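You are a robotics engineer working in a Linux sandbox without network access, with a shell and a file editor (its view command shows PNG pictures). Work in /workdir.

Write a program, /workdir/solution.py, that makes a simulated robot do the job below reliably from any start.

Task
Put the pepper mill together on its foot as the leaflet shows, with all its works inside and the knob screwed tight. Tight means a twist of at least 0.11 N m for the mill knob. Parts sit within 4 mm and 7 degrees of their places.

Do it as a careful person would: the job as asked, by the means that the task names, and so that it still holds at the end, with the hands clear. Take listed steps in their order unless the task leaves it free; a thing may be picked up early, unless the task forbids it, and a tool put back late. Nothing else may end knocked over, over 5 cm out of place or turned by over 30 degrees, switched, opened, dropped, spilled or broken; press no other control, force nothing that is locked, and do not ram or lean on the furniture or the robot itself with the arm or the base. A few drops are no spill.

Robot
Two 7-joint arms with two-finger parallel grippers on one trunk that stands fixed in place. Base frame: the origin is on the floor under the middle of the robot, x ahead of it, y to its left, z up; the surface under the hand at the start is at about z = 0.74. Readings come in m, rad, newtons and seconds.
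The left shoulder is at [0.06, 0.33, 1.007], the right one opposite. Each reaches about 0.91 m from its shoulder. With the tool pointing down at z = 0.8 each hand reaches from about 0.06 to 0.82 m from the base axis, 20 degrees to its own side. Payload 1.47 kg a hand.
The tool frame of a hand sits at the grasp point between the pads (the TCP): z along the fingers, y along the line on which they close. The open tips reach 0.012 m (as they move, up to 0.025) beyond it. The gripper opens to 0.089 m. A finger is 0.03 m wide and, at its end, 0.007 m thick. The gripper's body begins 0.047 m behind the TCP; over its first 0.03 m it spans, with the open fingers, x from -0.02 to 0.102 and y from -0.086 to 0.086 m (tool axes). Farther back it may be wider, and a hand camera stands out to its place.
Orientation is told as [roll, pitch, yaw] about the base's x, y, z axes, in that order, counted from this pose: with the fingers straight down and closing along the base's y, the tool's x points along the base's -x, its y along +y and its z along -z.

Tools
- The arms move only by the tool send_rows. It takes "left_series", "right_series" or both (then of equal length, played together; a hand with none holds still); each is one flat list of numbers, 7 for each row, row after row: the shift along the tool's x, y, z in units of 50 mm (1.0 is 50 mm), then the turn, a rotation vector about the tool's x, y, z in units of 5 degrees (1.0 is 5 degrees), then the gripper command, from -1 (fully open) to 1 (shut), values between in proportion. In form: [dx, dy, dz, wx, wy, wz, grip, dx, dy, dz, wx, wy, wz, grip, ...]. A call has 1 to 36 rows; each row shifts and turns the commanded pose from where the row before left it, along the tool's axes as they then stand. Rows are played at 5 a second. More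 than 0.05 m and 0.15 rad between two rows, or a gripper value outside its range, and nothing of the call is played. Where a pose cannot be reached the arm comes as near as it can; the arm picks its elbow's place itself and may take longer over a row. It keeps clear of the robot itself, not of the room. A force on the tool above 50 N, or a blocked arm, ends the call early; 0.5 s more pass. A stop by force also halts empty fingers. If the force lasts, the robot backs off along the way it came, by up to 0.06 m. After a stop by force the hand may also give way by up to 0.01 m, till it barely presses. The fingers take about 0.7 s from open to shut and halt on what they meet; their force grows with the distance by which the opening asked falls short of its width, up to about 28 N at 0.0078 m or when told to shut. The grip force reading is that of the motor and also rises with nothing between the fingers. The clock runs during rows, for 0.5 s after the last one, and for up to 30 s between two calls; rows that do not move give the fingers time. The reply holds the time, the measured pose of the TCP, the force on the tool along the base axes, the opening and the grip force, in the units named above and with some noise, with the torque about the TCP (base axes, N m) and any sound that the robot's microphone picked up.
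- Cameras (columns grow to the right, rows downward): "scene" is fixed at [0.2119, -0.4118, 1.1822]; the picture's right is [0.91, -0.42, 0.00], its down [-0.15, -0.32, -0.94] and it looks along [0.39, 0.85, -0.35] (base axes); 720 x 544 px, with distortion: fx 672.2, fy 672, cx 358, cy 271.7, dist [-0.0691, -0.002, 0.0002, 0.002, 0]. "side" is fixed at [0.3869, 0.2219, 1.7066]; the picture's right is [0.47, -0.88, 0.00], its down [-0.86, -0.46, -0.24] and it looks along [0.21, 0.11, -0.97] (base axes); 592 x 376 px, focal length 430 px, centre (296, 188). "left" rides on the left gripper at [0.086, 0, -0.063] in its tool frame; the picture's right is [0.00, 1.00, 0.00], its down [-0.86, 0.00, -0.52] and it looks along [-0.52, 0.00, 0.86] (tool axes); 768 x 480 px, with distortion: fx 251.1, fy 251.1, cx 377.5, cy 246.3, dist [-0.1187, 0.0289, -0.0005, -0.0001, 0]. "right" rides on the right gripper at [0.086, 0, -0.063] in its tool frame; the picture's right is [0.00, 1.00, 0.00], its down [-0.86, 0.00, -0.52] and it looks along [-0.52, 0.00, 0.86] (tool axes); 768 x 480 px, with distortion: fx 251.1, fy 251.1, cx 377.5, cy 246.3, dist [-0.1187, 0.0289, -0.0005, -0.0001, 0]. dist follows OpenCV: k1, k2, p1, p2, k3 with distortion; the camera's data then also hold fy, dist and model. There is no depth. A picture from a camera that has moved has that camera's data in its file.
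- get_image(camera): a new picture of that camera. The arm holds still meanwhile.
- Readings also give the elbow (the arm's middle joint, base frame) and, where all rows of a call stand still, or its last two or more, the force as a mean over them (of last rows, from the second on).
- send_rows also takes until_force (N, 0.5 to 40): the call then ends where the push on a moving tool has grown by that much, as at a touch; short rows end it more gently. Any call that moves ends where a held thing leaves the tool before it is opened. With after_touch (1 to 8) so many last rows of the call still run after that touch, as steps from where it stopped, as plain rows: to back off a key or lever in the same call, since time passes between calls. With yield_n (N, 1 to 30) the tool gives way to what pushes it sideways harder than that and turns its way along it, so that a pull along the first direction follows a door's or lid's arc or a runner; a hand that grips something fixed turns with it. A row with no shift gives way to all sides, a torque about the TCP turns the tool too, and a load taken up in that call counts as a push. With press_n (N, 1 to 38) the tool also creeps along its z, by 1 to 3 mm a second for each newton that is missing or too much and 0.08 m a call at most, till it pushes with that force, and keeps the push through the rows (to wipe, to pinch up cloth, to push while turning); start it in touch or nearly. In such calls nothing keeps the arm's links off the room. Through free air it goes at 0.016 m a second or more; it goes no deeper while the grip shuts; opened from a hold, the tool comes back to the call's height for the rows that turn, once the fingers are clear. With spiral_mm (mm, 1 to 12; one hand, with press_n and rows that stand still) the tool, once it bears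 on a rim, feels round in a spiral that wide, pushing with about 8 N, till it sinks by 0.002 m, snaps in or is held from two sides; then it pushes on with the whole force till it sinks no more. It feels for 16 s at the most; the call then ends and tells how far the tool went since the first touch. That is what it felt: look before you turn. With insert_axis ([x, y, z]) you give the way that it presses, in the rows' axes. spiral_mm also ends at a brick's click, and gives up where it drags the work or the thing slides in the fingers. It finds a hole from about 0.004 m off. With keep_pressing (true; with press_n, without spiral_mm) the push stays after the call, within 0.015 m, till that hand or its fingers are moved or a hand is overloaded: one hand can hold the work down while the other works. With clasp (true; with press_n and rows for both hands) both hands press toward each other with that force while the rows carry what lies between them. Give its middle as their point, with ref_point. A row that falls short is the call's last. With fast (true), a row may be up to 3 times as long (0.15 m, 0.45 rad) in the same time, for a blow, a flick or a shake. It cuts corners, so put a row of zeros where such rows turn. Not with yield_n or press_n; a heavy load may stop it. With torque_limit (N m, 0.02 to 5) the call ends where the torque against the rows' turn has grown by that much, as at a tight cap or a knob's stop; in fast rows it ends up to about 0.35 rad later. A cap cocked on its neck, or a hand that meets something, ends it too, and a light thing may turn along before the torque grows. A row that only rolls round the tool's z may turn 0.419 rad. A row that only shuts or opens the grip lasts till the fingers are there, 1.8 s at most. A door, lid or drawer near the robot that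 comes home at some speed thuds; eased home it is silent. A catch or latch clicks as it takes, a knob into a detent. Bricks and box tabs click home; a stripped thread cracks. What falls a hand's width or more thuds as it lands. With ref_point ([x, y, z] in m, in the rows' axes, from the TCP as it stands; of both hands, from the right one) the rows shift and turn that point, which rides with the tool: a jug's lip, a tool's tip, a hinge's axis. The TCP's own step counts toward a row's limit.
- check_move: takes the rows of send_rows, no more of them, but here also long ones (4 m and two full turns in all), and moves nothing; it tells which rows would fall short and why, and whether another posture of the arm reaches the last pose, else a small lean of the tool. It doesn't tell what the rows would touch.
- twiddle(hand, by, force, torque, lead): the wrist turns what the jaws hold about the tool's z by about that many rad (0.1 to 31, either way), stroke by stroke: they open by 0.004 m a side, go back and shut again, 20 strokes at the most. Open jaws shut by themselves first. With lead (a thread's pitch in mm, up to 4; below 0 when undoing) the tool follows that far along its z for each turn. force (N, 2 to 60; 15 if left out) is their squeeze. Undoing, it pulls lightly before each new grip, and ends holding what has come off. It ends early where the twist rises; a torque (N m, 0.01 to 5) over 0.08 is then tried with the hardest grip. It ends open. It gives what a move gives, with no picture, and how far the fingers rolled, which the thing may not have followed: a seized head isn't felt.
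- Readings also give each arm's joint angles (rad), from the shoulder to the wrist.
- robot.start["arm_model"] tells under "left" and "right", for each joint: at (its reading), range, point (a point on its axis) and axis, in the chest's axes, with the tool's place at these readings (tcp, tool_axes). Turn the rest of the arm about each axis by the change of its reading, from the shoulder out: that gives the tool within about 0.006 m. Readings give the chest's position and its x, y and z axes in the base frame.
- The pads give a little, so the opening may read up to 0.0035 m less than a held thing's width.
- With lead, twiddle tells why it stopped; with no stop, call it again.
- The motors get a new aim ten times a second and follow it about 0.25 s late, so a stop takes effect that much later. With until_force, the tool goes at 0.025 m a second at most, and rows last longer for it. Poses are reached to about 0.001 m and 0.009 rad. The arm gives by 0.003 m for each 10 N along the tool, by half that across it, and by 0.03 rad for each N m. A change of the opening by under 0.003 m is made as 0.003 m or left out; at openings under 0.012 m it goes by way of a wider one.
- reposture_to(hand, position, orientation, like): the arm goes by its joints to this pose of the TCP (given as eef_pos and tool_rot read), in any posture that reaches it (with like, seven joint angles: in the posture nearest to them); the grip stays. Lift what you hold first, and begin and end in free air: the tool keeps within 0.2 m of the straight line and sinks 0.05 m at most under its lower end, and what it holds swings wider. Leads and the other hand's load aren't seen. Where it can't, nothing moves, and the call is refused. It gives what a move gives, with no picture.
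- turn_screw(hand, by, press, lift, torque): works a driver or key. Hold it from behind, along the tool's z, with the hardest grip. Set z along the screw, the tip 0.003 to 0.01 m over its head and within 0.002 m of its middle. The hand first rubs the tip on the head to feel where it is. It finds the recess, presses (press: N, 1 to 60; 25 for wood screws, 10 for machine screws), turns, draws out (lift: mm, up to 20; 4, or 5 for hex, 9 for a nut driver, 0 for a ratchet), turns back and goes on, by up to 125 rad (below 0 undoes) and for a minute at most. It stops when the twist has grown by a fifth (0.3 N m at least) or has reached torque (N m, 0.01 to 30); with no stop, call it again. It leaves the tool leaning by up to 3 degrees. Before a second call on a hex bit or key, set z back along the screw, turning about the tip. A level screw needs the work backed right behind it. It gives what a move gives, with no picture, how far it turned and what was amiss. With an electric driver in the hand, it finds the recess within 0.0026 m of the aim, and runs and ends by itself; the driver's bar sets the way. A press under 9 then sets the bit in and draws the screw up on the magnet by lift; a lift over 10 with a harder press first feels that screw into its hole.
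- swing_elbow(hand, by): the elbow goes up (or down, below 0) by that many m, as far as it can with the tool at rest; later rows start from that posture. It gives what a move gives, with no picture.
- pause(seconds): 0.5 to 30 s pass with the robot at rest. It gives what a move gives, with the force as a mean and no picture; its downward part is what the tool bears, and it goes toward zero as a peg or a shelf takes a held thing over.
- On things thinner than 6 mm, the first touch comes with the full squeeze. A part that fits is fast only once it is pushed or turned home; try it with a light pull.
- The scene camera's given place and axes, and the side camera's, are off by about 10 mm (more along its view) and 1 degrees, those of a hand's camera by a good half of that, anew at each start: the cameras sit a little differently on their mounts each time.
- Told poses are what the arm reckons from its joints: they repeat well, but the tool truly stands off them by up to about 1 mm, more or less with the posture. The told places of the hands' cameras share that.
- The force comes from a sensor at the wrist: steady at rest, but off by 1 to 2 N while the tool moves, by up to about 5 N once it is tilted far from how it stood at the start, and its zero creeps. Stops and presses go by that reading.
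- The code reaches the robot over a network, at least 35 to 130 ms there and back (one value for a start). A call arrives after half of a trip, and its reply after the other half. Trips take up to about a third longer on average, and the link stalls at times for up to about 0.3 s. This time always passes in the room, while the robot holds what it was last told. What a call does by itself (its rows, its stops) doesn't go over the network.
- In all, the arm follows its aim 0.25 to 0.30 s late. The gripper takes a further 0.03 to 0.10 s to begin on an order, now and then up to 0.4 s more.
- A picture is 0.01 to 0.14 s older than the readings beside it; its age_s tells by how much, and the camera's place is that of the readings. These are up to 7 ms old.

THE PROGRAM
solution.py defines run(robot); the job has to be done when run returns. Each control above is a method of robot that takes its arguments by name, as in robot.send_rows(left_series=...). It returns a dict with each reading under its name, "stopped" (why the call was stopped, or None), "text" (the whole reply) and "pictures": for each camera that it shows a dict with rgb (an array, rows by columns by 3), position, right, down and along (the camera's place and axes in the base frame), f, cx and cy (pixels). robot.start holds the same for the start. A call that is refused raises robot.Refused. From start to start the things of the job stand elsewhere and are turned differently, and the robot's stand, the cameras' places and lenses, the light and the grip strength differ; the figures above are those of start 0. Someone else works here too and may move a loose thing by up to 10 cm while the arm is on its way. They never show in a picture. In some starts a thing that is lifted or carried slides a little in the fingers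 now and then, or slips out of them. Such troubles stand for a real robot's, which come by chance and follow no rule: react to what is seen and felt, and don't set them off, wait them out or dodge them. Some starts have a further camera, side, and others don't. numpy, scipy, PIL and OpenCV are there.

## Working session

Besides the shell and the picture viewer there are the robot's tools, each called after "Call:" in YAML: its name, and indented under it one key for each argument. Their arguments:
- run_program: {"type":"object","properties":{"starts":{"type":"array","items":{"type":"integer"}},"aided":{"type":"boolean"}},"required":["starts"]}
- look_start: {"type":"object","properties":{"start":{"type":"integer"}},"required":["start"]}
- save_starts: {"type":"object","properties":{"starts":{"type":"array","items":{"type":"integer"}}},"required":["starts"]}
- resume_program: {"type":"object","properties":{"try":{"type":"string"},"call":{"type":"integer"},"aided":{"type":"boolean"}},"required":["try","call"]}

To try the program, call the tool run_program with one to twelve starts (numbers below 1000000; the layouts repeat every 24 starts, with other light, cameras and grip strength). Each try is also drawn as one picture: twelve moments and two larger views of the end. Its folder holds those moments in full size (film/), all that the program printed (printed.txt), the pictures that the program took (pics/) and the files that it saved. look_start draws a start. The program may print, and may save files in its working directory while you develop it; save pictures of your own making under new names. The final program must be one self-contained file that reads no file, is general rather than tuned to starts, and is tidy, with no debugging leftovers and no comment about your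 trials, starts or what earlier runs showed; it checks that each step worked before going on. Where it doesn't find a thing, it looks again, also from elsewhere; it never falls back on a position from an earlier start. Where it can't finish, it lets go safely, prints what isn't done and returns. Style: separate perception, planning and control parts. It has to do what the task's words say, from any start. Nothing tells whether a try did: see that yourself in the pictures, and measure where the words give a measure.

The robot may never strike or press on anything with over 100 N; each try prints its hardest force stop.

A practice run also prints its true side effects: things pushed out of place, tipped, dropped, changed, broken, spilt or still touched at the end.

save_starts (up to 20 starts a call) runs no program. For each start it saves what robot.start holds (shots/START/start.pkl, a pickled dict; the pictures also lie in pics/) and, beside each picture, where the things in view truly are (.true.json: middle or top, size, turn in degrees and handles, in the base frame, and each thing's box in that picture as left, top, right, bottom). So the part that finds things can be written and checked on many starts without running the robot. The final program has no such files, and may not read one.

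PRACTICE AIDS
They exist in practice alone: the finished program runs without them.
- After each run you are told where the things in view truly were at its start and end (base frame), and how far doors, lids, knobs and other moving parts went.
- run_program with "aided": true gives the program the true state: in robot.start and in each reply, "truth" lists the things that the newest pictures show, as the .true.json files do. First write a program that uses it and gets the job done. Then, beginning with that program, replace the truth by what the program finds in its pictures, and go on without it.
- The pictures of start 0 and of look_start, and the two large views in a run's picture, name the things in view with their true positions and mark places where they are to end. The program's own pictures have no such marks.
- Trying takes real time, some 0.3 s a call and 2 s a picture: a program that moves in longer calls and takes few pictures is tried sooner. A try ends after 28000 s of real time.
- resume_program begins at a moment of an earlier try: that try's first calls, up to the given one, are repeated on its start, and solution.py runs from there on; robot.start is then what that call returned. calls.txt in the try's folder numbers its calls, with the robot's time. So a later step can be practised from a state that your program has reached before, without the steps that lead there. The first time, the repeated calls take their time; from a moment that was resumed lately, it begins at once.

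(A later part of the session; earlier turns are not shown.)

```bash
cd /workdir && cat dev/src/10_perception*
```

```text
# ======================================================================================
# Perception
# ======================================================================================

LEAST_LIKENESS, FAIR_LIKENESS, CLEAR_LIKENESS = 0.2, 0.3, 0.45


def sample(image, pixels):
    """An image's values at (column, row) places; zero outside of it."""
    flat = np.reshape(pixels, (-1, 2)).astype(np.float32)
    grid = np.vstack([flat, np.zeros((1024 - len(flat) % 1024, 2), np.float32)]).reshape(-1, 1024, 2)
    values = cv2.remap(image, grid, None, cv2.INTER_LINEAR).reshape(-1, *image.shape[2:])
    return values[:len(flat)].reshape(np.shape(pixels)[:-1] + image.shape[2:])


def chroma(tones):
    return tones - tones.mean(-1, keepdims=True)


class Setting:
    """What all pictures share: how the camera truly sits on its mount, and the bench's height and tint."""

    def __init__(self):
        self.mount, self.bench, self.tint, self.known = np.zeros(6), 0.74, None, False


class View:
    """A picture from the hand's camera, with the place of the hand that took it."""

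    def __init__(self, picture, setting, tcp, tool, gap):
        self.rgb, self.setting, self.tcp, self.tool, self.gap = picture['rgb'], setting, tcp, tool, gap
        self.told_eye = np.array(picture['position'], float)
        self.told_axes = Rotation.from_matrix(np.array([picture[k] for k in ('right', 'down', 'along')]).T).as_matrix()
        self.lens = np.array([[picture['f'], 0, picture['cx']],
                              [0, picture.get('fy', picture['f']), picture['cy']], [0, 0, 1]])
        self.distortion = np.array(picture.get('dist', np.zeros(5)), float)
        self.remount(setting.mount)

    def remount(self, mount):
        self.eye = self.told_eye + self.told_axes @ mount[:3]
        self.axes = self.told_axes @ turn(mount[3:])
        self.__dict__.pop('clear', None)

    def project(self, points):
        local = (points - self.eye) @ self.axes
        x, y = np.moveaxis(local[..., :2] / np.maximum(local[..., 2:], 1e-6), -1, 0)
        k1, k2, p1, p2, k3 = self.distortion
        square = np.minimum(x * x + y * y, 4.0)
        gain = 1 + square * (k1 + square * (k2 + square * k3))
        bent = np.stack([x * gain + 2 * p1 * x * y + p2 * (square + 2 * x * x),
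                         y * gain + 2 * p2 * x * y + p1 * (square + 2 * y * y)], -1)
        return np.clip(bent * self.lens.diagonal()[:2] + self.lens[:2, 2], -9999, 9999)

    def onto_level(self, pixels, height):
        """Where the rays through pixels meet a level plane."""
        flat = cv2.undistortPointsIter(np.reshape(pixels, (-1, 1, 2)).astype(float), self.lens, self.distortion,
                                       None, None, (cv2.TERM_CRITERIA_COUNT, 20, 0))[:, 0]
        rays = np.c_[flat, np.ones(len(flat))] @ self.axes.T
        return self.eye + rays * (height - self.eye[2]) / np.minimum(rays[:, 2:], -1e-6)

    @cached_property
    def clear(self):
        """1 where the picture shows the room, 0 on its rim and where the hand is in the way."""
        mask = np.zeros(self.rgb.shape[:2], np.float32)
        mask[4:-4, 4:-4] = 1
        inner, tip = self.gap / 2, fingertip(self.gap)
        boxes = [((-0.015, 0.015), (inner, inner + 0.008), (-0.05, tip)),
                 ((-0.015, 0.015), (inner, inner + 0.016), (-0.05, tip - 0.01)),
                 ((-0.018, 0.018), (inner, inner + 0.044), (-0.07, tip - 0.04)),
                 ((-0.024, 0.024), (0, 0.06), (-0.07, -0.045))]
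        for box, side in itertools.product(boxes, (-1, 1)):
            corners = np.array(list(itertools.product(*box))) * [1, side, 1] @ self.tool.T + self.tcp
            cv2.fillConvexPoly(mask, cv2.convexHull(self.project(corners).round().astype(np.int32)), 0)
        return cv2.erode(mask, np.ones((7, 7)))

    def disregard(self, body):
        """Counts the part of the picture that a body covers as not showing the room."""
        pixels = self.project(body.shape.surface[0] @ body.axes.T + body.base)
        cv2.fillConvexPoly(self.clear, cv2.convexHull(pixels.round().astype(np.int32)), 0)

    def shows(self, points, others=()):
        seen = sample(self.clear, self.project(points)) > 0.5
        for other in others:
            seen[seen] = ~other.hides(points[seen], self.eye)
        return seen

    @cached_property
    def tone(self):
        return np.log(cv2.GaussianBlur(self.rgb.astype(np.float32), (0, 0), 0.7) + 12)

    @cached_property
    def gradients(self):
        across, down = (cv2.Sobel(self.tone, cv2.CV_32F, *order, scale=1 / 8) for order in ((1, 0), (0, 1)))
        return np.dstack([(across * across).mean(2), (across * down).mean(2), (down * down).mean(2)])

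    @cached_property
    def bare(self):
        """1 where the picture shows bare bench: its tint, and no edge."""
        tinted = np.linalg.norm(chroma(cv2.GaussianBlur(self.tone, (0, 0), 0.8)) - self.setting.tint, axis=2) < 0.035
        smooth = cv2.GaussianBlur(self.gradients[..., 0] + self.gradients[..., 2], (0, 0), 0.8) < 0.04 ** 2
        return (tinted & smooth).astype(np.float32)

    @cached_property
    def bench_tone(self):
        bare = self.tone[::4, ::4][self.bare[::4, ::4] > 0]
        return self.setting.tint + np.median(bare if len(bare) else self.tone)

    def edge(self, pixels, normals):
        """Strength of the edges at pixels, as far as they run across the given normals."""
        xx, xy, yy = np.moveaxis(sample(self.gradients, pixels), -1, 0)
        x, y = np.moveaxis(normals, -1, 0)
        return np.sqrt(np.maximum((x * x - y * y) * (xx - yy) + 4 * x * y * xy, 0))


def outline(view, body, others=()):
    """The visible edges of a body: their points, their pixels and their normals in the picture."""
    spacing = 2 * np.linalg.norm(body.middle - view.eye) / view.lens[0, 0]
    points, tangents = body.shape.contour((view.eye - body.base) @ body.axes, spacing)
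    points, tangents = points @ body.axes.T + body.base, tangents @ body.axes.T
    seen = view.shows(points, (body, *others))
    points, tangents = points[seen], tangents[seen]
    pixels = view.project(points)
    return points, pixels, unit((view.project(points + 1e-4 * tangents) - pixels)[:, ::-1] * [1, -1])


def pixel_shifts(view, body, points, moves):
    """How far each of a body's points goes in the picture with each of the moves."""
    flow = moves[:, None, :3] + np.cross(moves[:, None, 3:], points - body.middle)
    return (view.project(points + 0.01 * flow) - view.project(points)) / 0.01


def nearest_edges(view, pixels, normals, width):
    """The distance along each normal to the picture's edge, and how distinct that edge is."""
    steps = np.arange(-3, 3.01, 0.25)
    strength = view.edge(pixels[:, None] + normals[:, None] * steps[:, None], normals[:, None])
    strength = ndimage.gaussian_filter1d(strength, 1.2, axis=1, mode='nearest')
    inner = strength[:, 1:-1]
    peak = (inner > strength[:, :-2]) & (inner >= strength[:, 2:])
    best, rows = (inner * peak * np.exp(-0.5 * (steps[1:-1] / width) ** 2)).argmax(1), np.arange(len(pixels))
    low, top, high = (strength[rows, best + k] for k in range(3))
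    vertex = np.clip((low - high) / np.minimum(2 * (low - 2 * top + high), -1e-9), -0.5, 0.5)
    return steps[best + 1] + 0.25 * vertex, peak[rows, best] * top ** 2 / (top ** 2 + 0.025 ** 2)


def align(views, body, moves, others=()):
    """Moves a body by up to each of the twists until its outline lies on the pictures' edges.

    Returns the body and the share of its outline that the pictures bear out.
    """
    moves = np.array(moves, float)
    traces = [(view, *outline(view, body, others)) for view in views]
    traces = [(view, pixels, normals, pixel_shifts(view, body, points, moves))
              for view, points, pixels, normals in traces if len(points) >= 12]
    if not traces:
        return body, 0.0
    travel = np.max([np.linalg.norm(shifts, axis=2).mean(1) for *_, shifts in traces], 0)
    travel *= min(1, (3000 / np.prod(2 * travel + 2)) ** (1 / len(moves)))
    grid = np.array(list(itertools.product(*[np.linspace(-1, 1, 2 * int(count) + 3) for count in travel])))
    score = np.zeros(len(grid))
    for view, pixels, normals, shifts in traces:
        some = np.linspace(0, len(pixels) - 1, min(len(pixels), 150)).astype(int)
        strength = view.edge(pixels[some] + np.tensordot(grid, shifts[:, some], 1), normals[some])
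        score += (strength / (strength + 0.05)).sum(1)
    total = grid[np.argmax(score)]
    body = body.moved(total @ moves)
    for width in (1.5, 1.0, 0.8):
        terms = []
        for view, *_ in traces:
            points, pixels, normals = outline(view, body, others)
            terms.append(np.vstack([*nearest_edges(view, pixels, normals, width),
                                    (pixel_shifts(view, body, points, moves) * normals).sum(2)]))
        terms, step = np.hstack(terms), np.zeros(len(moves))
        gaps, weights, slopes = terms[0], terms[1], terms[2:]
        for _ in range(4):
            trust = weights * np.exp(-0.5 * ((gaps - step @ slopes) / width) ** 2)
            doubt = 1 + 0.3 * trust.sum() / len(traces)
            step = np.linalg.solve(slopes * trust @ slopes.T + doubt * np.eye(len(moves)),
                                   slopes * trust @ gaps - doubt * total)
        total, body = total + step, body.moved(step @ moves)
    return body, float(trust.sum() / max(len(trust), 12))


def slides(reach, *directions):
    return [np.r_[reach * np.asarray(direction), 0, 0, 0] for direction in directions or np.eye(3)[:2]]


def swings(angle, *axes):
    return [np.r_[0, 0, 0, angle * axis] for axis in axes]


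def skin(view, body, others=()):
    """The pixels of the body's visible surface, and how much of the picture each stands for."""
    points, normals = body.shape.surface
    points = points @ body.axes.T + body.base
    facing = (normals @ body.axes.T * unit(view.eye - points)).sum(1)
    seen = facing > 0.1
    seen[seen] = view.shows(points[seen], (body, *others))
    return view.project(points[seen]), facing[seen]


def colour_of(views, body, others=()):
    """A body's mean tone, counted from the bench's, and the share of it that isn't bare bench."""
    total, weight = np.zeros(4), 1e-9
    for view in views:
        pixels, weights = skin(view, body, others)
        total += weights @ np.c_[sample(view.tone, pixels) - view.bench_tone, 1 - sample(view.bare, pixels)]
        weight += weights.sum()
    return total[:3] / weight, total[3] / weight


def bench_grid(cell):
    """The middles of level cells over all of the bench that the arms reach."""
    x, y = np.meshgrid(*(np.arange(low, high, cell) for low, high in BENCH_SPAN), indexing='ij')
    return np.stack([x, y, 0 * x], -1)


def bench_tint(views):
    points = bench_grid(0.01).reshape(-1, 3) + views[0].setting.bench * UP
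    below = [points[np.linalg.norm(points - view.eye, axis=1) < 0.4] for view in views]
    tones = [sample(view.tone, view.project(near[view.shows(near)])) for view, near in zip(views, below)]
    return np.median(chroma(np.vstack(tones)), 0)


def heaps(views):
    """Where something stands on the bench: the middle and radius of each round patch that no view shows bare."""
    cell = 1.5 * MM
    points = bench_grid(cell) + (views[0].setting.bench + 5 * MM) * UP
    seen, bare = np.zeros((2, *points.shape[:2]))
    for view in views:
        pixels = view.project(points)
        clear = sample(view.clear, pixels) * (np.linalg.norm(points - view.eye, axis=2) < 0.5)
        seen, bare = seen + clear, bare + clear * sample(view.bare, pixels)
    open_bench = bare > np.maximum(0.25 * seen, 0.5)
    labels, _ = ndimage.label(open_bench)
    open_bench &= np.bincount(labels.ravel())[labels] * cell ** 2 > 0.04 ** 2
    depth = ndimage.gaussian_filter(ndimage.distance_transform_edt(~open_bench) * cell, 1)
    peaks = (depth == ndimage.maximum_filter(depth, 13)) & (depth > 3 * MM) & (depth < 0.04) & (seen > 0.5)
    found = []
    for point, radius in sorted(zip(points[peaks], depth[peaks]), key=lambda heap: -heap[1]):
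        if all(np.linalg.norm(point - other) > other_radius for other, other_radius in found):
            found.append((point, radius))
    return found


def colour_misfit(part, colour):
    """0 for a colour that is just the part's, 1 for one that is as far off as light can make it."""
    if part.colour is None:
        return 0.0
    offset = colour - part.colour
    spread = 0.05 + 0.15 * np.linalg.norm(chroma(np.array(part.colour)))
    return (offset.mean() / 0.45) ** 2 + (np.linalg.norm(chroma(offset)) / spread) ** 2


def judged(views, part, body, moves, others=()):
    """A body aligned with the pictures, and how much it then looks like the part, at best 1."""
    body, support = align(views, body, moves, others)
    colour, filled = colour_of(views, body, others)
    return body, support * filled - 0.2 * colour_misfit(part, colour)


def standing(shape, point, bench):
    return Body(shape, point).resting(bench)


def nearest_views(views, point):
    showing = [view for view in views if view.shows(point[None])[0] and np.linalg.norm(view.eye - point) < 0.5]
    return sorted(showing, key=lambda view: np.linalg.norm(view.eye - point))[:4]


def find_standing(views, parts, places):
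    """For each part that stands on one of the heaps: its body and its likeness. No two get the same heap."""
    likeness, bodies = np.zeros((len(places), len(parts))), {}
    for row, (point, radius) in enumerate(places):
        near = nearest_views(views, point)
        for column, part in enumerate(parts):
            body = standing(part.shape, point, views[0].setting.bench)
            sized = abs(radius - part.shape.radius - 1.5 * MM) < 4.5 * MM
            if near and sized and colour_misfit(part, colour_of(near, body)[0]) < 3:
                bodies[row, column], likeness[row, column] = judged(
                    near, part, body, slides(3 * MM + part.shape.height / 12))
    pairs = zip(*linear_sum_assignment(np.maximum(likeness, 0), maximize=True))
    return {parts[column]: (bodies[row, column], likeness[row, column])
            for row, column in pairs if likeness[row, column] > LEAST_LIKENESS}


def find_lie(views, part, point, reach, others):
    """The body near a point, standing or fallen in any way, that explains most edges, and how well it is borne out."""
    shape, bench = part.ribbed or part.shape, views[0].setting.bench

    def fitted(axis):
        body = Body(shape, point, axis)
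        return align(views, body.shifted(point - body.bulk).resting(bench), slides(reach), others)

    def evidence(pair):
        """A slight tilt needs something to lean on, so it has to show more clearly."""
        body, support = pair
        doubt = FAIR_LIKENESS + 0.04 * (0.01 < np.sin(body.tilt) < np.sin(42 * DEG))
        return (support - doubt) * sum(len(outline(view, body, others)[0]) for view in views)

    found = [align(views, fitted(axis)[0], slides(1.5 * MM, *np.eye(3)), others) for axis in (UP, -UP)[:2 - part.reversible]]
    for tilt, count in ((30, 1), (60, 2), (90, 4), (120, 2), (150, 1))[:5 - 2 * part.reversible]:
        ways = heading(np.linspace(0, 2 * np.pi, 4 * count + 6, endpoint=False))
        rough = map(fitted, np.sin(tilt * DEG) * ways + np.cos(tilt * DEG) * UP)
        for body, support in sorted(rough, key=evidence)[-count:]:
            for angle in (14 * DEG, 6 * DEG):
                body, support = align(views, body, slides(1.5 * MM) + swings(angle, *body.axes.T[:2]), others)
                body = body.resting(bench)
            found += [(body, support)] * body.lying
    body, support = max(found, key=evidence)
    return Body(part.shape, body.middle, body.axis), support


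def find_fallen(views, part, places, others):
    """A part's body and its likeness, however it lies, on each free heap that has its size and colour."""
    found, sizes = [], (part.shape.radius, part.shape.height / 2)
    for point, radius in places:
        near, body = nearest_views(views, point), standing(part.shape, point, views[0].setting.bench)
        sized = 0.5 * min(sizes) < radius < max(sizes) + 8 * MM
        if near and sized and not any(map(body.overlaps, others)) and colour_misfit(part, colour_of(near, body, others)[0]) < 4:
            body, _ = find_lie(near, part, point, 3 * MM + 0.2 * max(sizes), others)
            found.append(judged(near, part, body, slides(MM), others))
    return found


def find_on_shaft(views, part, mill):
    """A part's body on the mill's shaft, on its seat or anywhere over it, and its likeness.

    Its colour counts for little there, because it mirrors the parts next to it.
    """
    found = []
    for height in np.arange(part.seat, min(part.seat + 0.032, SHAFT_TOP + 2 * MM), 3 * MM):
        body, support = align(views, on_mill(part.shape, mill.base, height), slides(1.5 * MM, *np.eye(3)), [mill])
        found.append((body, support - 0.15 - 0.02 * colour_misfit(part, colour_of(views, body, [mill])[0])))
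    return max(found, key=lambda pair: pair[1])


def calibrate(views, setting):
    """Finds the bench's tint and height and the camera's true mount from the parts in several views."""
    setting.tint = bench_tint(views)
    parts = [part for part in PARTS if part not in (FOOT, KNOB)]
    seen = [(view, part, body) for view in views
            for part, (body, _) in find_standing([view], parts, heaps([view])).items()]
    parts = [part for part in parts if sum(part is other for _, other, _ in seen) >= 2]
    seen = [(view, parts.index(part), body.middle) for view, part, body in seen if part in parts]
    if len(seen) < 12:
        return
    places = [np.median([middle[:2] for _, other, middle in seen if other == index], 0) for index in range(len(parts))]
    sightings = [(view, index, view.project(middle)) for view, index, middle in seen]
    guess, bench = np.r_[setting.mount, setting.bench, np.ravel(places)], setting.bench

    def middle_of(index, values):
        return np.r_[values[7 + 2 * index:9 + 2 * index], values[6] + parts[index].shape.height / 2]

    def errors(values):
        for view in views:
            view.remount(values[:6])
        misses = [view.project(middle_of(index, values)) - pixel for view, index, pixel in sightings]
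        return np.r_[np.ravel(misses), (values[6] - bench) / 0.003, values[:6] / 0.05]

    for scale in (3.0, 0.8, 0.4):
        guess = least_squares(errors, guess, loss='cauchy', f_scale=scale, x_scale=MM).x
        miss = np.median(np.abs(errors(guess)))
        if scale == 3.0:
            continue
        setting.mount, setting.bench, sightings = guess[:6], guess[6], []
        for view, (index, part) in itertools.product(views, enumerate(parts)):
            body = Body(part.shape, middle_of(index, guess))
            if nearest_views([view], body.middle):
                body, likeness = judged([view], part, body, slides(2 * MM))
                if likeness > 0.4:
                    sightings.append((view, index, view.project(body.middle)))
    setting.known = miss < 0.6


def bench_relief(views, bodies):
    """Which cells are bench, and how high things other than the given bodies may stand on each."""
    points = bench_grid(CELL) + (views[0].setting.bench + CELL / 2) * UP
    levels = np.arange(0, 0.33, CELL)
    free = np.zeros((len(levels), *points.shape[:2]), bool)
    for view in views:
        lit = np.abs(view.tone.mean(2) - view.bench_tone.mean()) < 0.6
        labels, _ = ndimage.label(ndimage.binary_opening((view.bare * view.clear > 0) & lit, iterations=2))
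        wide = (labels > 0) & (np.bincount(labels.ravel())[labels] > 3000)
        wide = ndimage.binary_dilation(wide, iterations=2).astype(np.float32)
        for layer, level in zip(free, levels):
            layer |= sample(wide, view.project(points + level * UP)) > 0.5
    heights = np.cumprod(~free, 0).sum(0) * CELL
    labels, _ = ndimage.label(free[0])
    cells = np.argwhere(labels == np.argmax(np.bincount(labels[labels > 0])))
    top = cv2.fillConvexPoly(np.zeros(heights.shape, np.uint8), cv2.convexHull(cells[:, ::-1].astype(np.int32)), 1) > 0
    heights[points[..., 0] < np.median(points[top.argmax(0), 0, 0][top.any(0)]) + 0.025] = 0
    for body in bodies:
        heights[np.linalg.norm((points - body.middle)[..., :2], axis=2) < body.spread + 14 * MM] = 0
    return top, ndimage.grey_opening(heights, 2)
```

```bash
cd /workdir && cat dev/src/15_scene* dev/src/20_planning*
```

```text
class Scene:
    """Where the parts are believed to be. The body under FOOT is the mill as far as it is built."""

    def __init__(self):
        self.setting, self.fitted, self.bodies = Setting(), [], {}
        self.unsure = set()  # parts that may have fallen over

    @property
    def foot_base(self):
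        return self.bodies[FOOT].base

    @property
    def next_part(self):
        return next((part for part in PARTS[1:] if part not in self.fitted), None)

    def others(self, *parts):
        return [body for part, body in self.bodies.items() if part not in parts]

    def figure(self, part):
        """What to look for: a mill that has parts on it is of no one colour."""
        return replace(FOOT, shape=mill_shape(self.fitted), colour=None) if part is FOOT and self.fitted else part

    def add_to_mill(self, part):
        self.fitted.append(part)
        self.bodies.pop(part, None)
        self.bodies[FOOT] = on_mill(mill_shape(self.fitted), self.foot_base)

    def on_shaft(self, part):
        return part is not FOOT and np.hypot(*(self.bodies[part].middle - self.foot_base)[:2]) < FOOT.shape.radius

    def over_seat(self, part, body):
        return body.base[2] - self.foot_base[2] - part.seat

    def find_all(self, views, held=None):
        """Finds anew the mill and all loose parts, and tells whether each of them shows well."""
        if not self.setting.known:
            calibrate(views, self.setting)
        if not self.setting.known:
            return False
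        wanted = {self.figure(part): part for part in PARTS if part not in (*self.fitted, held)}
        places = heaps(views)
        choices = [(wanted[figure], *pair) for figure, pair in find_standing(views, list(wanted), places).items()]
        self.bodies = {part: body for part, body, likeness in choices
                       if likeness > (CLEAR_LIKENESS if part in self.unsure else FAIR_LIKENESS)
                       or part is FOOT and self.fitted}
        doubted = [part for part in wanted.values() if part not in self.bodies]
        self.unsure.update(doubted)
        choices += [(part, body, likeness - 0.03) for part in doubted if part is not FOOT or not self.fitted
                    for body, likeness in find_fallen(views, part, places, self.others())]
        if self.next_part in doubted and FOOT in self.bodies:
            mill = self.bodies[FOOT]
            choices.append((self.next_part, *find_on_shaft(nearest_views(views, mill.middle), self.next_part, mill)))
        for part, body, likeness in sorted(choices, key=lambda choice: -choice[2]):
            if part not in self.bodies and likeness > LEAST_LIKENESS and not any(map(body.overlaps, self.others(FOOT))):
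                self.bodies[part] = body
                if likeness > FAIR_LIKENESS:
                    doubted.remove(part)
        return not doubted

    def settle(self, part, views):
        """Tells from close views how a part lies, and counts it as fitted if it has dropped onto its seat."""
        if self.on_shaft(part):
            body, likeness = find_on_shaft(views, part, self.bodies[FOOT])
        else:
            body, likeness = find_lie(views, part, self.bodies[part].bulk, 6 * MM, self.others(part))
        if likeness < 0.25:
            raise Trouble(f'the {part.name} is not where it seemed to be')
        self.bodies[part] = body
        if self.on_shaft(part) and self.over_seat(part, body) < part.slack:
            self.add_to_mill(part)

    def locate(self, part, views, hiding=()):
        """Measures a part again, near to where it should be.

        Its height is measured too, because the arm tells its own a little differently in each posture.
        """
        others, body = [*self.others(part), *hiding], self.bodies[part]
        moves = slides(4 * MM) + slides(2 * MM, UP) + swings(10 * DEG, UP) * body.lying
        guesses = [body]
        if not self.on_shaft(part):
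            guesses.append(align(views, body.resting(self.setting.bench), slides(12 * MM), others)[0])
        body, support = max((align(views, guess, moves, others) for guess in guesses), key=lambda pair: pair[1])
        misfit = colour_misfit(self.figure(part), colour_of(views, body, others)[0])
        if support < 0.28 or misfit > (12 if self.on_shaft(part) else 5):
            raise Trouble(f'the {part.name} is not where it was')
        self.bodies[part] = body
        return body

    def pick_up(self, part, view):
        """Takes a part that the jaws have just shut on off the bench, and returns its body in the tool's frame."""
        body, across = self.bodies.pop(part), view.tool[:, 1]
        body = body.shifted(across * ((view.tcp - body.middle) @ across))
        return align([view], body, slides(2 * MM, across))[0].in_tool(view.tcp, view.tool)

    def locate_held(self, view, load):
        """A held body in the tool's frame, corrected if it has slid down between the fingers."""
        body = load.carried(view.tcp, view.tool)
        (kept, likeness), (slid, better) = (align([view], body, slides(reach, UP), self.others()) for reach in (MM, 8 * MM))
        return (slid if better > likeness + 0.05 else kept).in_tool(view.tcp, view.tool)

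    def confirm_seat(self, part, view):
        """Counts a part that was let go of on the shaft as fitted, unless it is seen over its seat."""
        mill = self.locate(FOOT, [view], [on_mill(part.shape, self.foot_base, part.seat)])
        body, likeness = find_on_shaft([view], part, mill)
        if likeness > FAIR_LIKENESS and self.over_seat(part, body) > part.slack + 1.5 * MM:
            raise Trouble(f'the {part.name} is not on its seat')
        self.add_to_mill(part)

    def confirm_knob(self, view):
        """Checks that the mill still stands and that its knob has gone down."""
        body, _ = find_on_shaft([view], KNOB, on_mill(mill_shape(STACK), self.locate(FOOT, [view]).base))
        if self.over_seat(KNOB, body) > 5 * MM:
            raise Trouble('the knob is not down on the spacer')

# ======================================================================================
# Planning
# ======================================================================================

LEAST_CLEARANCE = 4 * MM
JAW_ROOM = 16 * MM
ANY_LEAN = (0, SLANT, 20 * DEG, -20 * DEG, -40 * DEG)
RIGHTING_LEANS = np.array([-62, -50, -35, -20, 0, 15, 28, 40]) * DEG
FIRST_TURN = 280 * DEG
# Where to try a part that does not slide on at once, from where it was aimed.
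PROBES = np.vstack([np.zeros(3), 2.2 * MM * heading(np.arange(6) * 60 * DEG)])
# Spheres that cover the forearm: how far back from the wrist, how far to the side, and the radius.
FOREARM = np.array([(270, 0, 68), (205, -8, 66), (165, 25, 55), (120, 58, 42), (80, 70, 40), (40, 72, 42), (0, 65, 50),
                    (0, 20, 54), (0, -25, 54)]) * MM


class Kinematics:
    """Foresees an arm's joints along paths, many at a time."""

    def __init__(self, start, side):
        model, chest = start['arm_model'][side], np.array(start['chest axes']).T
        self.rest, self.limits = np.array(model['at']), np.array(model['range'])
        self.points = np.array(model['point']) @ chest.T + start['chest position']
        self.directions = unit(np.array(model['axis']) @ chest.T)
        self.tcp = chest @ model['tcp'] + start['chest position']
        self.tool = Rotation.from_matrix(chest @ np.array(model['tool_axes']).T).as_matrix()
        self.crosses = np.cross(np.eye(3), self.directions[:, None])
        self.shoulder, self.mirror = self.points[0], 1 if side == 'left' else -1

    def chain(self, joints):
        """A point on each joint's axis and its direction, the TCP and the tool's axes."""
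        spin, shift = np.tile(np.eye(3), (len(joints), 1, 1)), np.zeros((len(joints), 3))
        points, directions = np.empty((2, len(joints), 7, 3))
        for index, cross in enumerate(self.crosses):
            points[:, index], directions[:, index] = spin @ self.points[index] + shift, spin @ self.directions[index]
            angle = (joints[:, index] - self.rest[index])[:, None, None]
            spin = spin @ (np.eye(3) + np.sin(angle) * cross + (1 - np.cos(angle)) * (cross @ cross))
            shift = points[:, index] - spin @ self.points[index]
        return points, directions, spin @ self.tcp + shift, spin @ self.tool

    def towards(self, joints, poses):
        """The least change of the joints that brings the tool to poses nearby, and how far it misses them."""
        wanted = tool_axes(poses)
        for _ in range(3):
            points, directions, tcp, axes = self.chain(joints)
            error = np.c_[poses[:, :3] - tcp, 0.15 * np.cross(axes, wanted, axis=1).sum(2)]
            slopes = np.concatenate([np.cross(directions, tcp[:, None] - points), 0.3 * directions], 2)
            pull = np.linalg.solve(slopes.transpose(0, 2, 1) @ slopes + 2e-4 * np.eye(6), error[..., None])
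            joints = np.clip(joints + (slopes @ pull)[..., 0], *self.limits.T)
        return joints, np.linalg.norm(error, axis=1)

    def follow(self, joints, paths):
        """For each pose of each path: the joints, how far they are from any limit, and spheres that cover the arm."""
        joints, track, misses = np.broadcast_to(joints, (len(paths), 7)), [], []
        for poses in paths.transpose(1, 0, 2):
            joints, miss = self.towards(joints, poses)
            track.append(joints)
            misses.append(miss)
        track, misses = np.stack(track, 1), np.stack(misses, 1)
        to_limit = np.minimum(track - self.limits[:, 0], self.limits[:, 1] - track).min(2) - 0.05
        ease = np.min([to_limit, track[..., 3] - 0.55, np.abs(track[..., 5]) - 0.25, 1 - misses / 0.002], 0)
        points, directions, _, _ = self.chain(track.reshape(-1, 7))
        elbow, wrist, forearm, across = points[:, 3], points[:, 5], directions[:, 4], self.mirror * directions[:, 5]
        forearm = forearm * np.sign((forearm * (wrist - elbow)).sum(1, keepdims=True))
        covers = [(elbow, 0.095), (points[:, 6], 0.05), ((wrist + points[:, 6]) / 2, 0.055)]
        covers += [(wrist - back * forearm + side * across, radius) for back, side, radius in FOREARM]
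        spheres = np.stack([np.c_[centre, np.full(len(centre), radius)] for centre, radius in covers], 1)
        return track, ease, spheres.reshape(*paths.shape[:2], -1, 4)

    def within_reach(self, poses):
        """Poses drawn level towards the shoulder where the wrist would be too far from it."""
        wrist = poses[:, :3] - 0.247 * tool_axes(poses)[:, :, 2] - self.shoulder
        far, most = np.hypot(*wrist[:, :2].T), np.sqrt(np.maximum(0.7 ** 2 - wrist[:, 2] ** 2, 0))
        return poses - np.c_[wrist[:, :2] * np.maximum(1 - most / far, 0)[:, None], np.zeros((len(poses), 3))]

    def bearing(self, point):
        return np.arctan2(*(point - self.shoulder)[1::-1])

    def yaws(self, point):
        """The yaws that the wrist allows over a point."""
        return self.bearing(point) - np.arange(5, 360, 10) * DEG


def hand_spheres(gap, held=None):
    """Spheres (x, y, z, radius) in the tool's frame that cover the hand, and those of its fingers and load."""
    hand = [(0, y, -70, 24) for y in (-28, 0, 28)] + [(0, y, z, 38) for y in (-14, 14) for z in (-110, -140)]
    hand += [(0, 0, z, 48) for z in (-180, -220, -255, -285)]
    hand += [(-36, 0, -99, 26), (50, 0, -110, 9), (68, 0, -99, 9)]
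    hand += [(92, y, -81, 18) for y in (-8, 8)]
    inner, tip, fingers = gap / 2 / MM, fingertip(gap) / MM, []
    for side in (-1, 1):
        hand += [(0, side * (inner + 22), -62, 20), (0, side * (inner + 10), -38, 17)]
        fingers += [(x, side * (inner + 3.5), tip - 4, 4.5) for x in (-11, -4, 4, 11)]
        fingers += [(x, side * (inner + 6), tip - z, 7) for x in (-9, 0, 9) for z in (15, 27, 39)]
    fingers = np.array(fingers) * MM
    if held:
        points = held.shape.surface[0][::12] @ held.axes.T + held.base
        fingers = np.vstack([fingers, np.c_[points, np.full(len(points), 3 * MM)]])
    return np.array(hand) * MM, fingers


def carried(spheres, poses):
    centres = spheres[:, :3] @ np.swapaxes(tool_axes(poses), -1, -2) + poses[..., None, :3]
    return np.concatenate([centres, np.broadcast_to(spheres[:, 3:], (*centres.shape[:-1], 1))], -1)


def posts(body):
    """Upright cylinders (radius, height), standing on the bench, that cover a body."""
    if not body.upright:
        return [(body.spread, 2 * (body.middle[2] - body.lowest))]
    corners = body.shape.start
    return [corners[(corners[:, 0] > low) & (corners[:, 0] <= high)].max(0)
            for low, high in ((0, 4 * MM), (4 * MM, 18 * MM), (18 * MM, 1))
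            if ((corners[:, 0] > low) & (corners[:, 0] <= high)).any()]


class Room:
    """The distance to the nearest thing on the bench, for every place over it."""

    def __init__(self, bench, top, heights):
        self.bench, self.top = bench, top
        self.cells, self.levels = bench_grid(CELL), np.arange(0, 0.45, CELL)
        self.fixed = ndimage.distance_transform_edt(self.levels >= heights[..., None]).astype(np.float32) * CELL
        self.before_edge = np.maximum(ndimage.distance_transform_edt(~top & (heights == 0)) - 0.5, 0) * CELL

    def field(self, bodies):
        distance = self.fixed.copy()
        for body in bodies:
            level = np.linalg.norm((self.cells - body.middle)[..., :2], axis=2)
            near = level < 0.16
            for radius, height in posts(body):
                distance[near] = np.minimum(distance[near], np.hypot(np.maximum(level[near] - radius, 0)[:, None],
                                                                     np.maximum(self.levels - height, 0)))
        return distance

    def gaps(self, field, spheres):
        index = (spheres[..., :3] - self.cells[0, 0] - self.bench * UP) / CELL
        return ndimage.map_coordinates(field, np.moveaxis(index, -1, 0), order=1, mode='nearest') - spheres[..., 3]

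    def clearance(self, field, spheres, fingers=None):
        """The least gap to any thing; all but the fingers also keep off the bench itself."""
        index = np.moveaxis(spheres[..., :2] - self.cells[0, 0, :2], -1, 0) / CELL
        before_edge = ndimage.map_coordinates(self.before_edge, index, order=1, mode='nearest')
        to_bench = np.hypot(before_edge, np.maximum(spheres[..., 2] - self.bench, 0)) - spheres[..., 3]
        least = np.minimum(self.gaps(field, spheres), to_bench + np.clip(to_bench, 0, 0.01)).min(-1)
        return least if fingers is None else np.minimum(least, self.gaps(field, fingers).min(-1))

    def spots(self, bodies, to_things, to_edge):
        """Places on the bench at least so far from all things and from its edge, and how much room each has."""
        space = self.field(bodies)[..., 0]
        free = (space >= to_things) & (ndimage.distance_transform_edt(self.top) * CELL >= to_edge)
        free[:, 1::2] = False
        return self.cells[free] + self.bench * UP, space[free]


def dense(waypoints, step=0.02):
    """Poses along straight lines, close enough together to be played as rows."""
    poses = [waypoints[0][None]]
    for start, goal in zip(waypoints, waypoints[1:]):
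        way = goal - start
        count = int(np.ceil(max(np.linalg.norm(way[:3]), 0.2 * np.hypot(*way[3:])) / step - 1e-9))
        poses.append(np.linspace(start, goal, max(count, 1) + 1)[1:])
    return np.vstack(poses)


def padded(paths):
    length = max(map(len, paths))
    return np.array([np.vstack([path, np.tile(path[-1], (length - len(path), 1))]) for path in paths])


@dataclass
class Goal:
    """Poses to pass at the end of a route, close to the work, and what it costs to choose them."""
    poses: list
    cost: float = 0.0
    detail: object = None


@dataclass
class Plan:
    goal: Goal
    route: np.ndarray
    cost: float


class Planner:
    """Chooses among goals, and finds a way there on which arm, hand and load touch nothing."""

    def __init__(self, kinematics, room):
        self.kinematics, self.room = kinematics, room

    def routes(self, start, end):
        yield dense([start, end])
        for height in self.room.bench + np.array([0.07, 0.13, 0.24]):
            up, over = (np.r_[pose[:2], max(pose[2], height), pose[3:]] for pose in (start, end))
            route = dense([start, up, over, end])
            route = np.vstack([route[:1], self.kinematics.within_reach(route[1:-1]), route[-1:]])
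            yield route if np.abs(np.diff(route, axis=0)).max(initial=0) < 0.1 else dense(route)

    def open_goals(self, goals, field, hand, fingers):
        """The goals at which the hand alone is clear and not far out of reach."""
        if not goals:
            return []
        poses = padded([dense(goal.poses) for goal in goals])
        clearance = self.room.clearance(field, carried(hand, poses), carried(fingers, poses)).min(1)
        flat = poses.reshape(-1, 5)
        excess = np.abs(self.kinematics.within_reach(flat) - flat).reshape(len(goals), -1).max(1)
        return [goal for goal, free in zip(goals, (clearance > LEAST_CLEARANCE) & (excess < 0.03)) if free]

    def plan(self, pose, joints, goals, bodies, work, gap, held=None):
        """The best plan from a pose and its joint angles, or None.

        The route keeps clear of the bodies and of the work; the goal's own poses only of the bodies.
        """
        near_field, far_field = self.room.field(bodies), self.room.field([*bodies, *work])
        hand, fingers = hand_spheres(gap, held)
        options = [(goal, route) for goal in self.open_goals(goals, near_field, hand, fingers)
                   for route in self.routes(pose, goal.poses[0])]
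        plans = []
        for first in range(0, len(options), 200):
            goals, routes = zip(*options[first:first + 200])
            approach, close = padded(routes), padded([dense(goal.poses) for goal in goals])
            paths, split = np.concatenate([approach, close], 1), approach.shape[1]
            track, ease, arm = self.kinematics.follow(joints, paths)
            spheres, tips = np.concatenate([arm, carried(hand, paths)], 2), carried(fingers, paths)
            on_way = self.room.clearance(far_field, spheres[:, :split], tips[:, :split])
            at_work = self.room.clearance(near_field, spheres[:, split:], tips[:, split:]).min(1)
            leaving = np.maximum(1 - np.arange(paths.shape[1]) / 4, 0)
            on_way = (on_way + np.maximum(0.02 - on_way[:, :1], 0) * leaving[:split]).min(1)
            ease = (ease + np.maximum(0.1 - ease[:, :1], 0) * leaving).min(1)
            elbow_low = np.maximum(self.kinematics.shoulder[2] + 0.15 - arm[:, -1, 0, 2], 0)
            costs = (np.maximum(1 - on_way / 0.03, 0) ** 2 * 4 + np.maximum(1 - at_work / 0.025, 0) ** 2 * 4
                     + np.maximum(1 - ease / 0.3, 0) ** 2 * 3 + elbow_low * 5)
            for index in np.flatnonzero((np.minimum(on_way, at_work) > LEAST_CLEARANCE) & (ease > 0)):
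                cost = costs[index] + goals[index].cost + 0.01 * len(routes[index])
                plans.append(Plan(goals[index], routes[index][1:], cost))
        return min(plans, key=lambda plan: plan.cost, default=None)


def viewing_goals(kinematics, body):
    """For each of four sides of a body, poses from which the camera sees it from close by."""
    top = np.r_[body.middle[:2], 2 * body.middle[2] - body.lowest]
    return [[Goal([np.r_[top + rise * UP, lean, yaw]], abs(index - 4) / 4 + 12 * rise + abs(lean))
             for (index, yaw), rise, lean in itertools.product(enumerate(yaws), (0.05, 0.09, 0.17), (0, SLANT, -SLANT))]
            for yaws in np.split(kinematics.yaws(top), 4)]


def grasp_pose(part, body, lean, yaw):
    """The pose at which the fingers' lowest corner stands on the axis of an upright part.

    A fallen part is taken as near to their other corner as may be, since that one is the lowest when it is stood up.
    """
    point, inward = body.base + part.grip_height * body.axis, FINGER_HALF_WIDTH / (2 if part is FOOT else 1)
    depth = fingertip(part.grip_width)
    if not body.upright:
        point, overlap = body.base + (part.girth or part.shape.height / 2) * body.axis, 0.15 * part.grip_width / 2
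        room = point[2] - body.lowest - 1.5 * MM - overlap * np.cos(lean)
        inward, depth = FINGER_HALF_WIDTH - np.clip(room / max(abs(np.sin(lean)), 0.01), 0, 22 * MM), depth - overlap
    if body.lying:
        yaw += wrapped(2 * (np.arctan2(body.axis[1], body.axis[0]) - yaw)) / 2
    return pose_placing(np.array([np.sign(lean) * inward, 0, depth]), point, lean, yaw)


def grasp_goal(part, body, lean, yaw, cost):
    grasp = grasp_pose(part, body, lean, yaw)
    top = 2 * body.middle[2] - body.lowest
    return Goal([shifted(grasp, up=top + 0.045 - max(body.base[2] + part.grip_height * body.upright, body.lowest)), grasp],
                cost, body)


def grasp_goals(kinematics, part, body, leans):
    """Grasps of an upright part, the first leans preferred."""
    return [grasp_goal(part, body, lean, yaw, 0.4 * rank)
            for (rank, lean), yaw in itertools.product(enumerate(leans), kinematics.yaws(body.middle))]


def righting_goals(kinematics, part, body):
    """Grasps of a fallen part, the better the more upright and the more gently the hand can then set it down."""
    goals, yaws = [], kinematics.yaws(body.middle)
    if body.lying:
        yaws = yaws[0] - (yaws[0] - np.arctan2(body.axis[1], body.axis[0]) + np.array([0, np.pi])) % (2 * np.pi)
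    for sign, lean, yaw in itertools.product((1, -1) if part.reversible else (1,), RIGHTING_LEANS, yaws):
        either = Body(body.shape, body.middle, sign * body.axis)
        grasp = grasp_pose(part, either, lean, yaw)
        held = either.in_tool(grasp[:3], tool_axes(grasp))
        standing_lean = np.clip(upright_lean(held), min(RIGHTING_LEANS), max(RIGHTING_LEANS))
        goals.append(grasp_goal(part, either, lean, yaw, roughness(held, part.grip_width, standing_lean)))
    return goals


def depths(held, gap, lean):
    """How far a held body and how far the fingers reach down under the TCP."""
    axes = tool_axes(np.array([0, 0, 0, lean, 0]))
    return (-held.carried(np.zeros(3), axes).lowest,
            FINGER_HALF_WIDTH * abs(np.sin(lean)) + (fingertip(gap + JAW_ROOM) + MM) * np.cos(lean))


def roughness(held, gap, lean):
    """The cost of letting go of a body on the bench at a lean: it may be tilted, and the fingers may touch first."""
    body, fingers = depths(held, gap, lean)
    return abs(upright_lean(held) - lean) / (8 * DEG) + max(fingers - body, 0) / (4 * MM)


def upright_lean(held):
    return np.arctan2(-held.axis[0], -held.axis[2])


def upright_pose(held, base, yaw):
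    """The pose at which a held body stands upright with its underside at a place."""
    return pose_placing(held.base, base, upright_lean(held), yaw)


def threading_goals(kinematics, part, held, foot_base):
    goals = []
    for yaw in kinematics.yaws(foot_base):
        over = upright_pose(held, foot_base + (SHAFT_TOP + 0.025) * UP, yaw)
        seated = upright_pose(held, foot_base + part.seat * UP, yaw)
        goals.append(Goal([shifted(over, back=0.025 * np.sin(over[3])), over, seated, withdrawn(seated)]))
    return goals


def withdrawn(pose):
    """Where the open hand goes from a part that it has set on the shaft."""
    return shifted(pose, up=0.07) if abs(pose[3]) < 15 * DEG else shifted(pose, up=0.02, back=0.06)


def setting_down_goals(kinematics, held, gap, spots):
    """Poses at which a held body, as upright as may be, or else the fingers touch the bench at one of the spots."""
    goals = []
    leans = {float(np.clip(upright_lean(held), low * DEG, high * DEG)) for low, high in ((-62, 46), (-52, 39))}
    for (rank, spot), lean in itertools.product(enumerate(spots), leans):
        height, cost = spot[2] + max(depths(held, gap, lean)), 0.05 * rank + roughness(held, gap, lean)
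        for yaw in kinematics.yaws(spot)[1::3]:
            pose = np.r_[pose_placing(held.middle, spot, lean, yaw)[:2], height, lean, yaw]
            goals.append(Goal([shifted(pose, up=0.03), pose, shifted(pose, up=0.06)], cost, spot))
    return goals


def holding_goals(kinematics, foot_base):
    """Poses in which the other hand takes the foot from the side, its body over the bench, its camera off the head."""
    goals = []
    for yaw in kinematics.bearing(foot_base) - np.pi + np.arange(25, 86, 6) * DEG:
        hold = shifted(np.r_[foot_base, -68 * DEG, yaw], up=29 * MM, back=-13 * MM)
        goals.append(Goal([shifted(hold, back=-0.08, up=0.04), shifted(hold, back=-0.05, up=0.01), hold]))
    return goals


def mill_site(worker, holder, pose, joints, foot, loose):
    """Where the mill should stand so that both hands reach it and it is in the way of no grasp."""
    room = worker.room
    sites = np.vstack([foot.base, room.spots(loose.values(), 0.05, 0.052)[0]])
    from_worker, from_holder = (np.hypot(*(sites - arm.kinematics.shoulder)[:, :2].T) for arm in (worker, holder))
    cost = 0.5 * (np.arange(len(sites)) > 0) + np.linalg.norm(sites - foot.base, axis=1)
    cost[(np.abs(from_worker - 0.53) > 0.11) | (np.abs(from_holder - 0.65) > 0.12)] = np.inf
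    hand, _ = hand_spheres(WIDEST_GAP)
    for index in np.flatnonzero(cost < np.inf):
        holds = np.array([goal.poses[-1] for goal in holding_goals(holder.kinematics, sites[index])])
        ways = np.clip(room.clearance(room.fixed, carried(hand, holds)) / 0.012, 0, 1).sum()
        cost[index] += 8 / ways ** 2 if ways > 2 else np.inf
    left = list(loose)
    for part in loose:
        left.remove(part)
        field, (hand, fingers) = room.field(loose[other] for other in left), hand_spheres(part.grip_width + JAW_ROOM)
        goals = worker.open_goals(grasp_goals(worker.kinematics, part, loose[part], {*part.leans, SLANT}), field, hand, fingers)
        if not goals:
            continue
        paths = padded([np.vstack([worker.kinematics.within_reach(dense([pose, goal.poses[0]])), goal.poses])
                        for goal in goals])
        _, ease, arm = worker.kinematics.follow(joints, paths)
        spheres = np.concatenate([arm[:, -1], carried(hand, paths[:, -1])], 1)
        spheres = spheres[(ease[:, -1] > 0.05) & (room.clearance(field, spheres) > LEAST_CLEARANCE)]
        level = np.linalg.norm(spheres[None, :, :, :2] - sites[:, None, None, :2], axis=3) - FOOT.shape.radius
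        gaps = np.hypot(np.maximum(level, 0), np.maximum(spheres[..., 2] - room.bench - SHAFT_TOP, 0)) - spheres[..., 3]
        cost += 4 / (1 + np.clip(gaps.min(2) / 0.03, 0, 1).sum(1)) ** 2
    order = np.argsort(cost)
    return sites[order[cost[order] < np.inf][:6]]


def knob_goals(kinematics, part, held, foot_base):
    """Like threading, at the yaws from which the wrist has room for the knob's first turn."""
    goals = []
    for yaw in kinematics.yaws(foot_base)[:5]:
        over, on = (upright_pose(held, foot_base + (SHAFT_TOP + rise) * UP, yaw) for rise in (0.025, 0))
        goals.append(Goal([over, on, upright_pose(held, foot_base + SHAFT_TOP * UP, yaw - FIRST_TURN)]))
    return goals


def tightening_goals(kinematics, foot_base):
    """Grasps of the knob that has just been started, at the yaws that leave the wrist room both ways."""
    knob = on_mill(KNOB.shape, foot_base, SHAFT_TOP - 1.5 * MM)
    return grasp_goals(kinematics, KNOB, knob, KNOB.leans)[10:26]


def resting_places(planner, part, bodies, old):
    """Roomy places, away from an old one, from which a part can be taken the way it is needed."""
    spots, space = planner.room.spots(bodies, part.shape.radius + 0.025, part.shape.radius + 0.03)
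    reach, way = (np.hypot(*(spots - point)[:, :2].T) for point in (planner.kinematics.shoulder, old.middle))
    score = np.minimum(space, 0.09) - np.maximum(np.abs(reach - 0.54) - 0.08, 0) - 0.1 * way - (way < 0.08)
    field, (hand, fingers), chosen = planner.room.field(bodies), hand_spheres(part.grip_width + JAW_ROOM), []
    for spot in spots[np.argsort(-score)[:400]]:
        if len(chosen) < 5 and all(np.linalg.norm(spot - other) > 0.03 for other in chosen):
            goals = grasp_goals(planner.kinematics, part, Body(part.shape, spot + part.shape.height / 2 * UP), part.leans)
            if len(planner.open_goals(goals, field, hand, fingers)) >= 6:
                chosen.append(spot)
    return chosen
```

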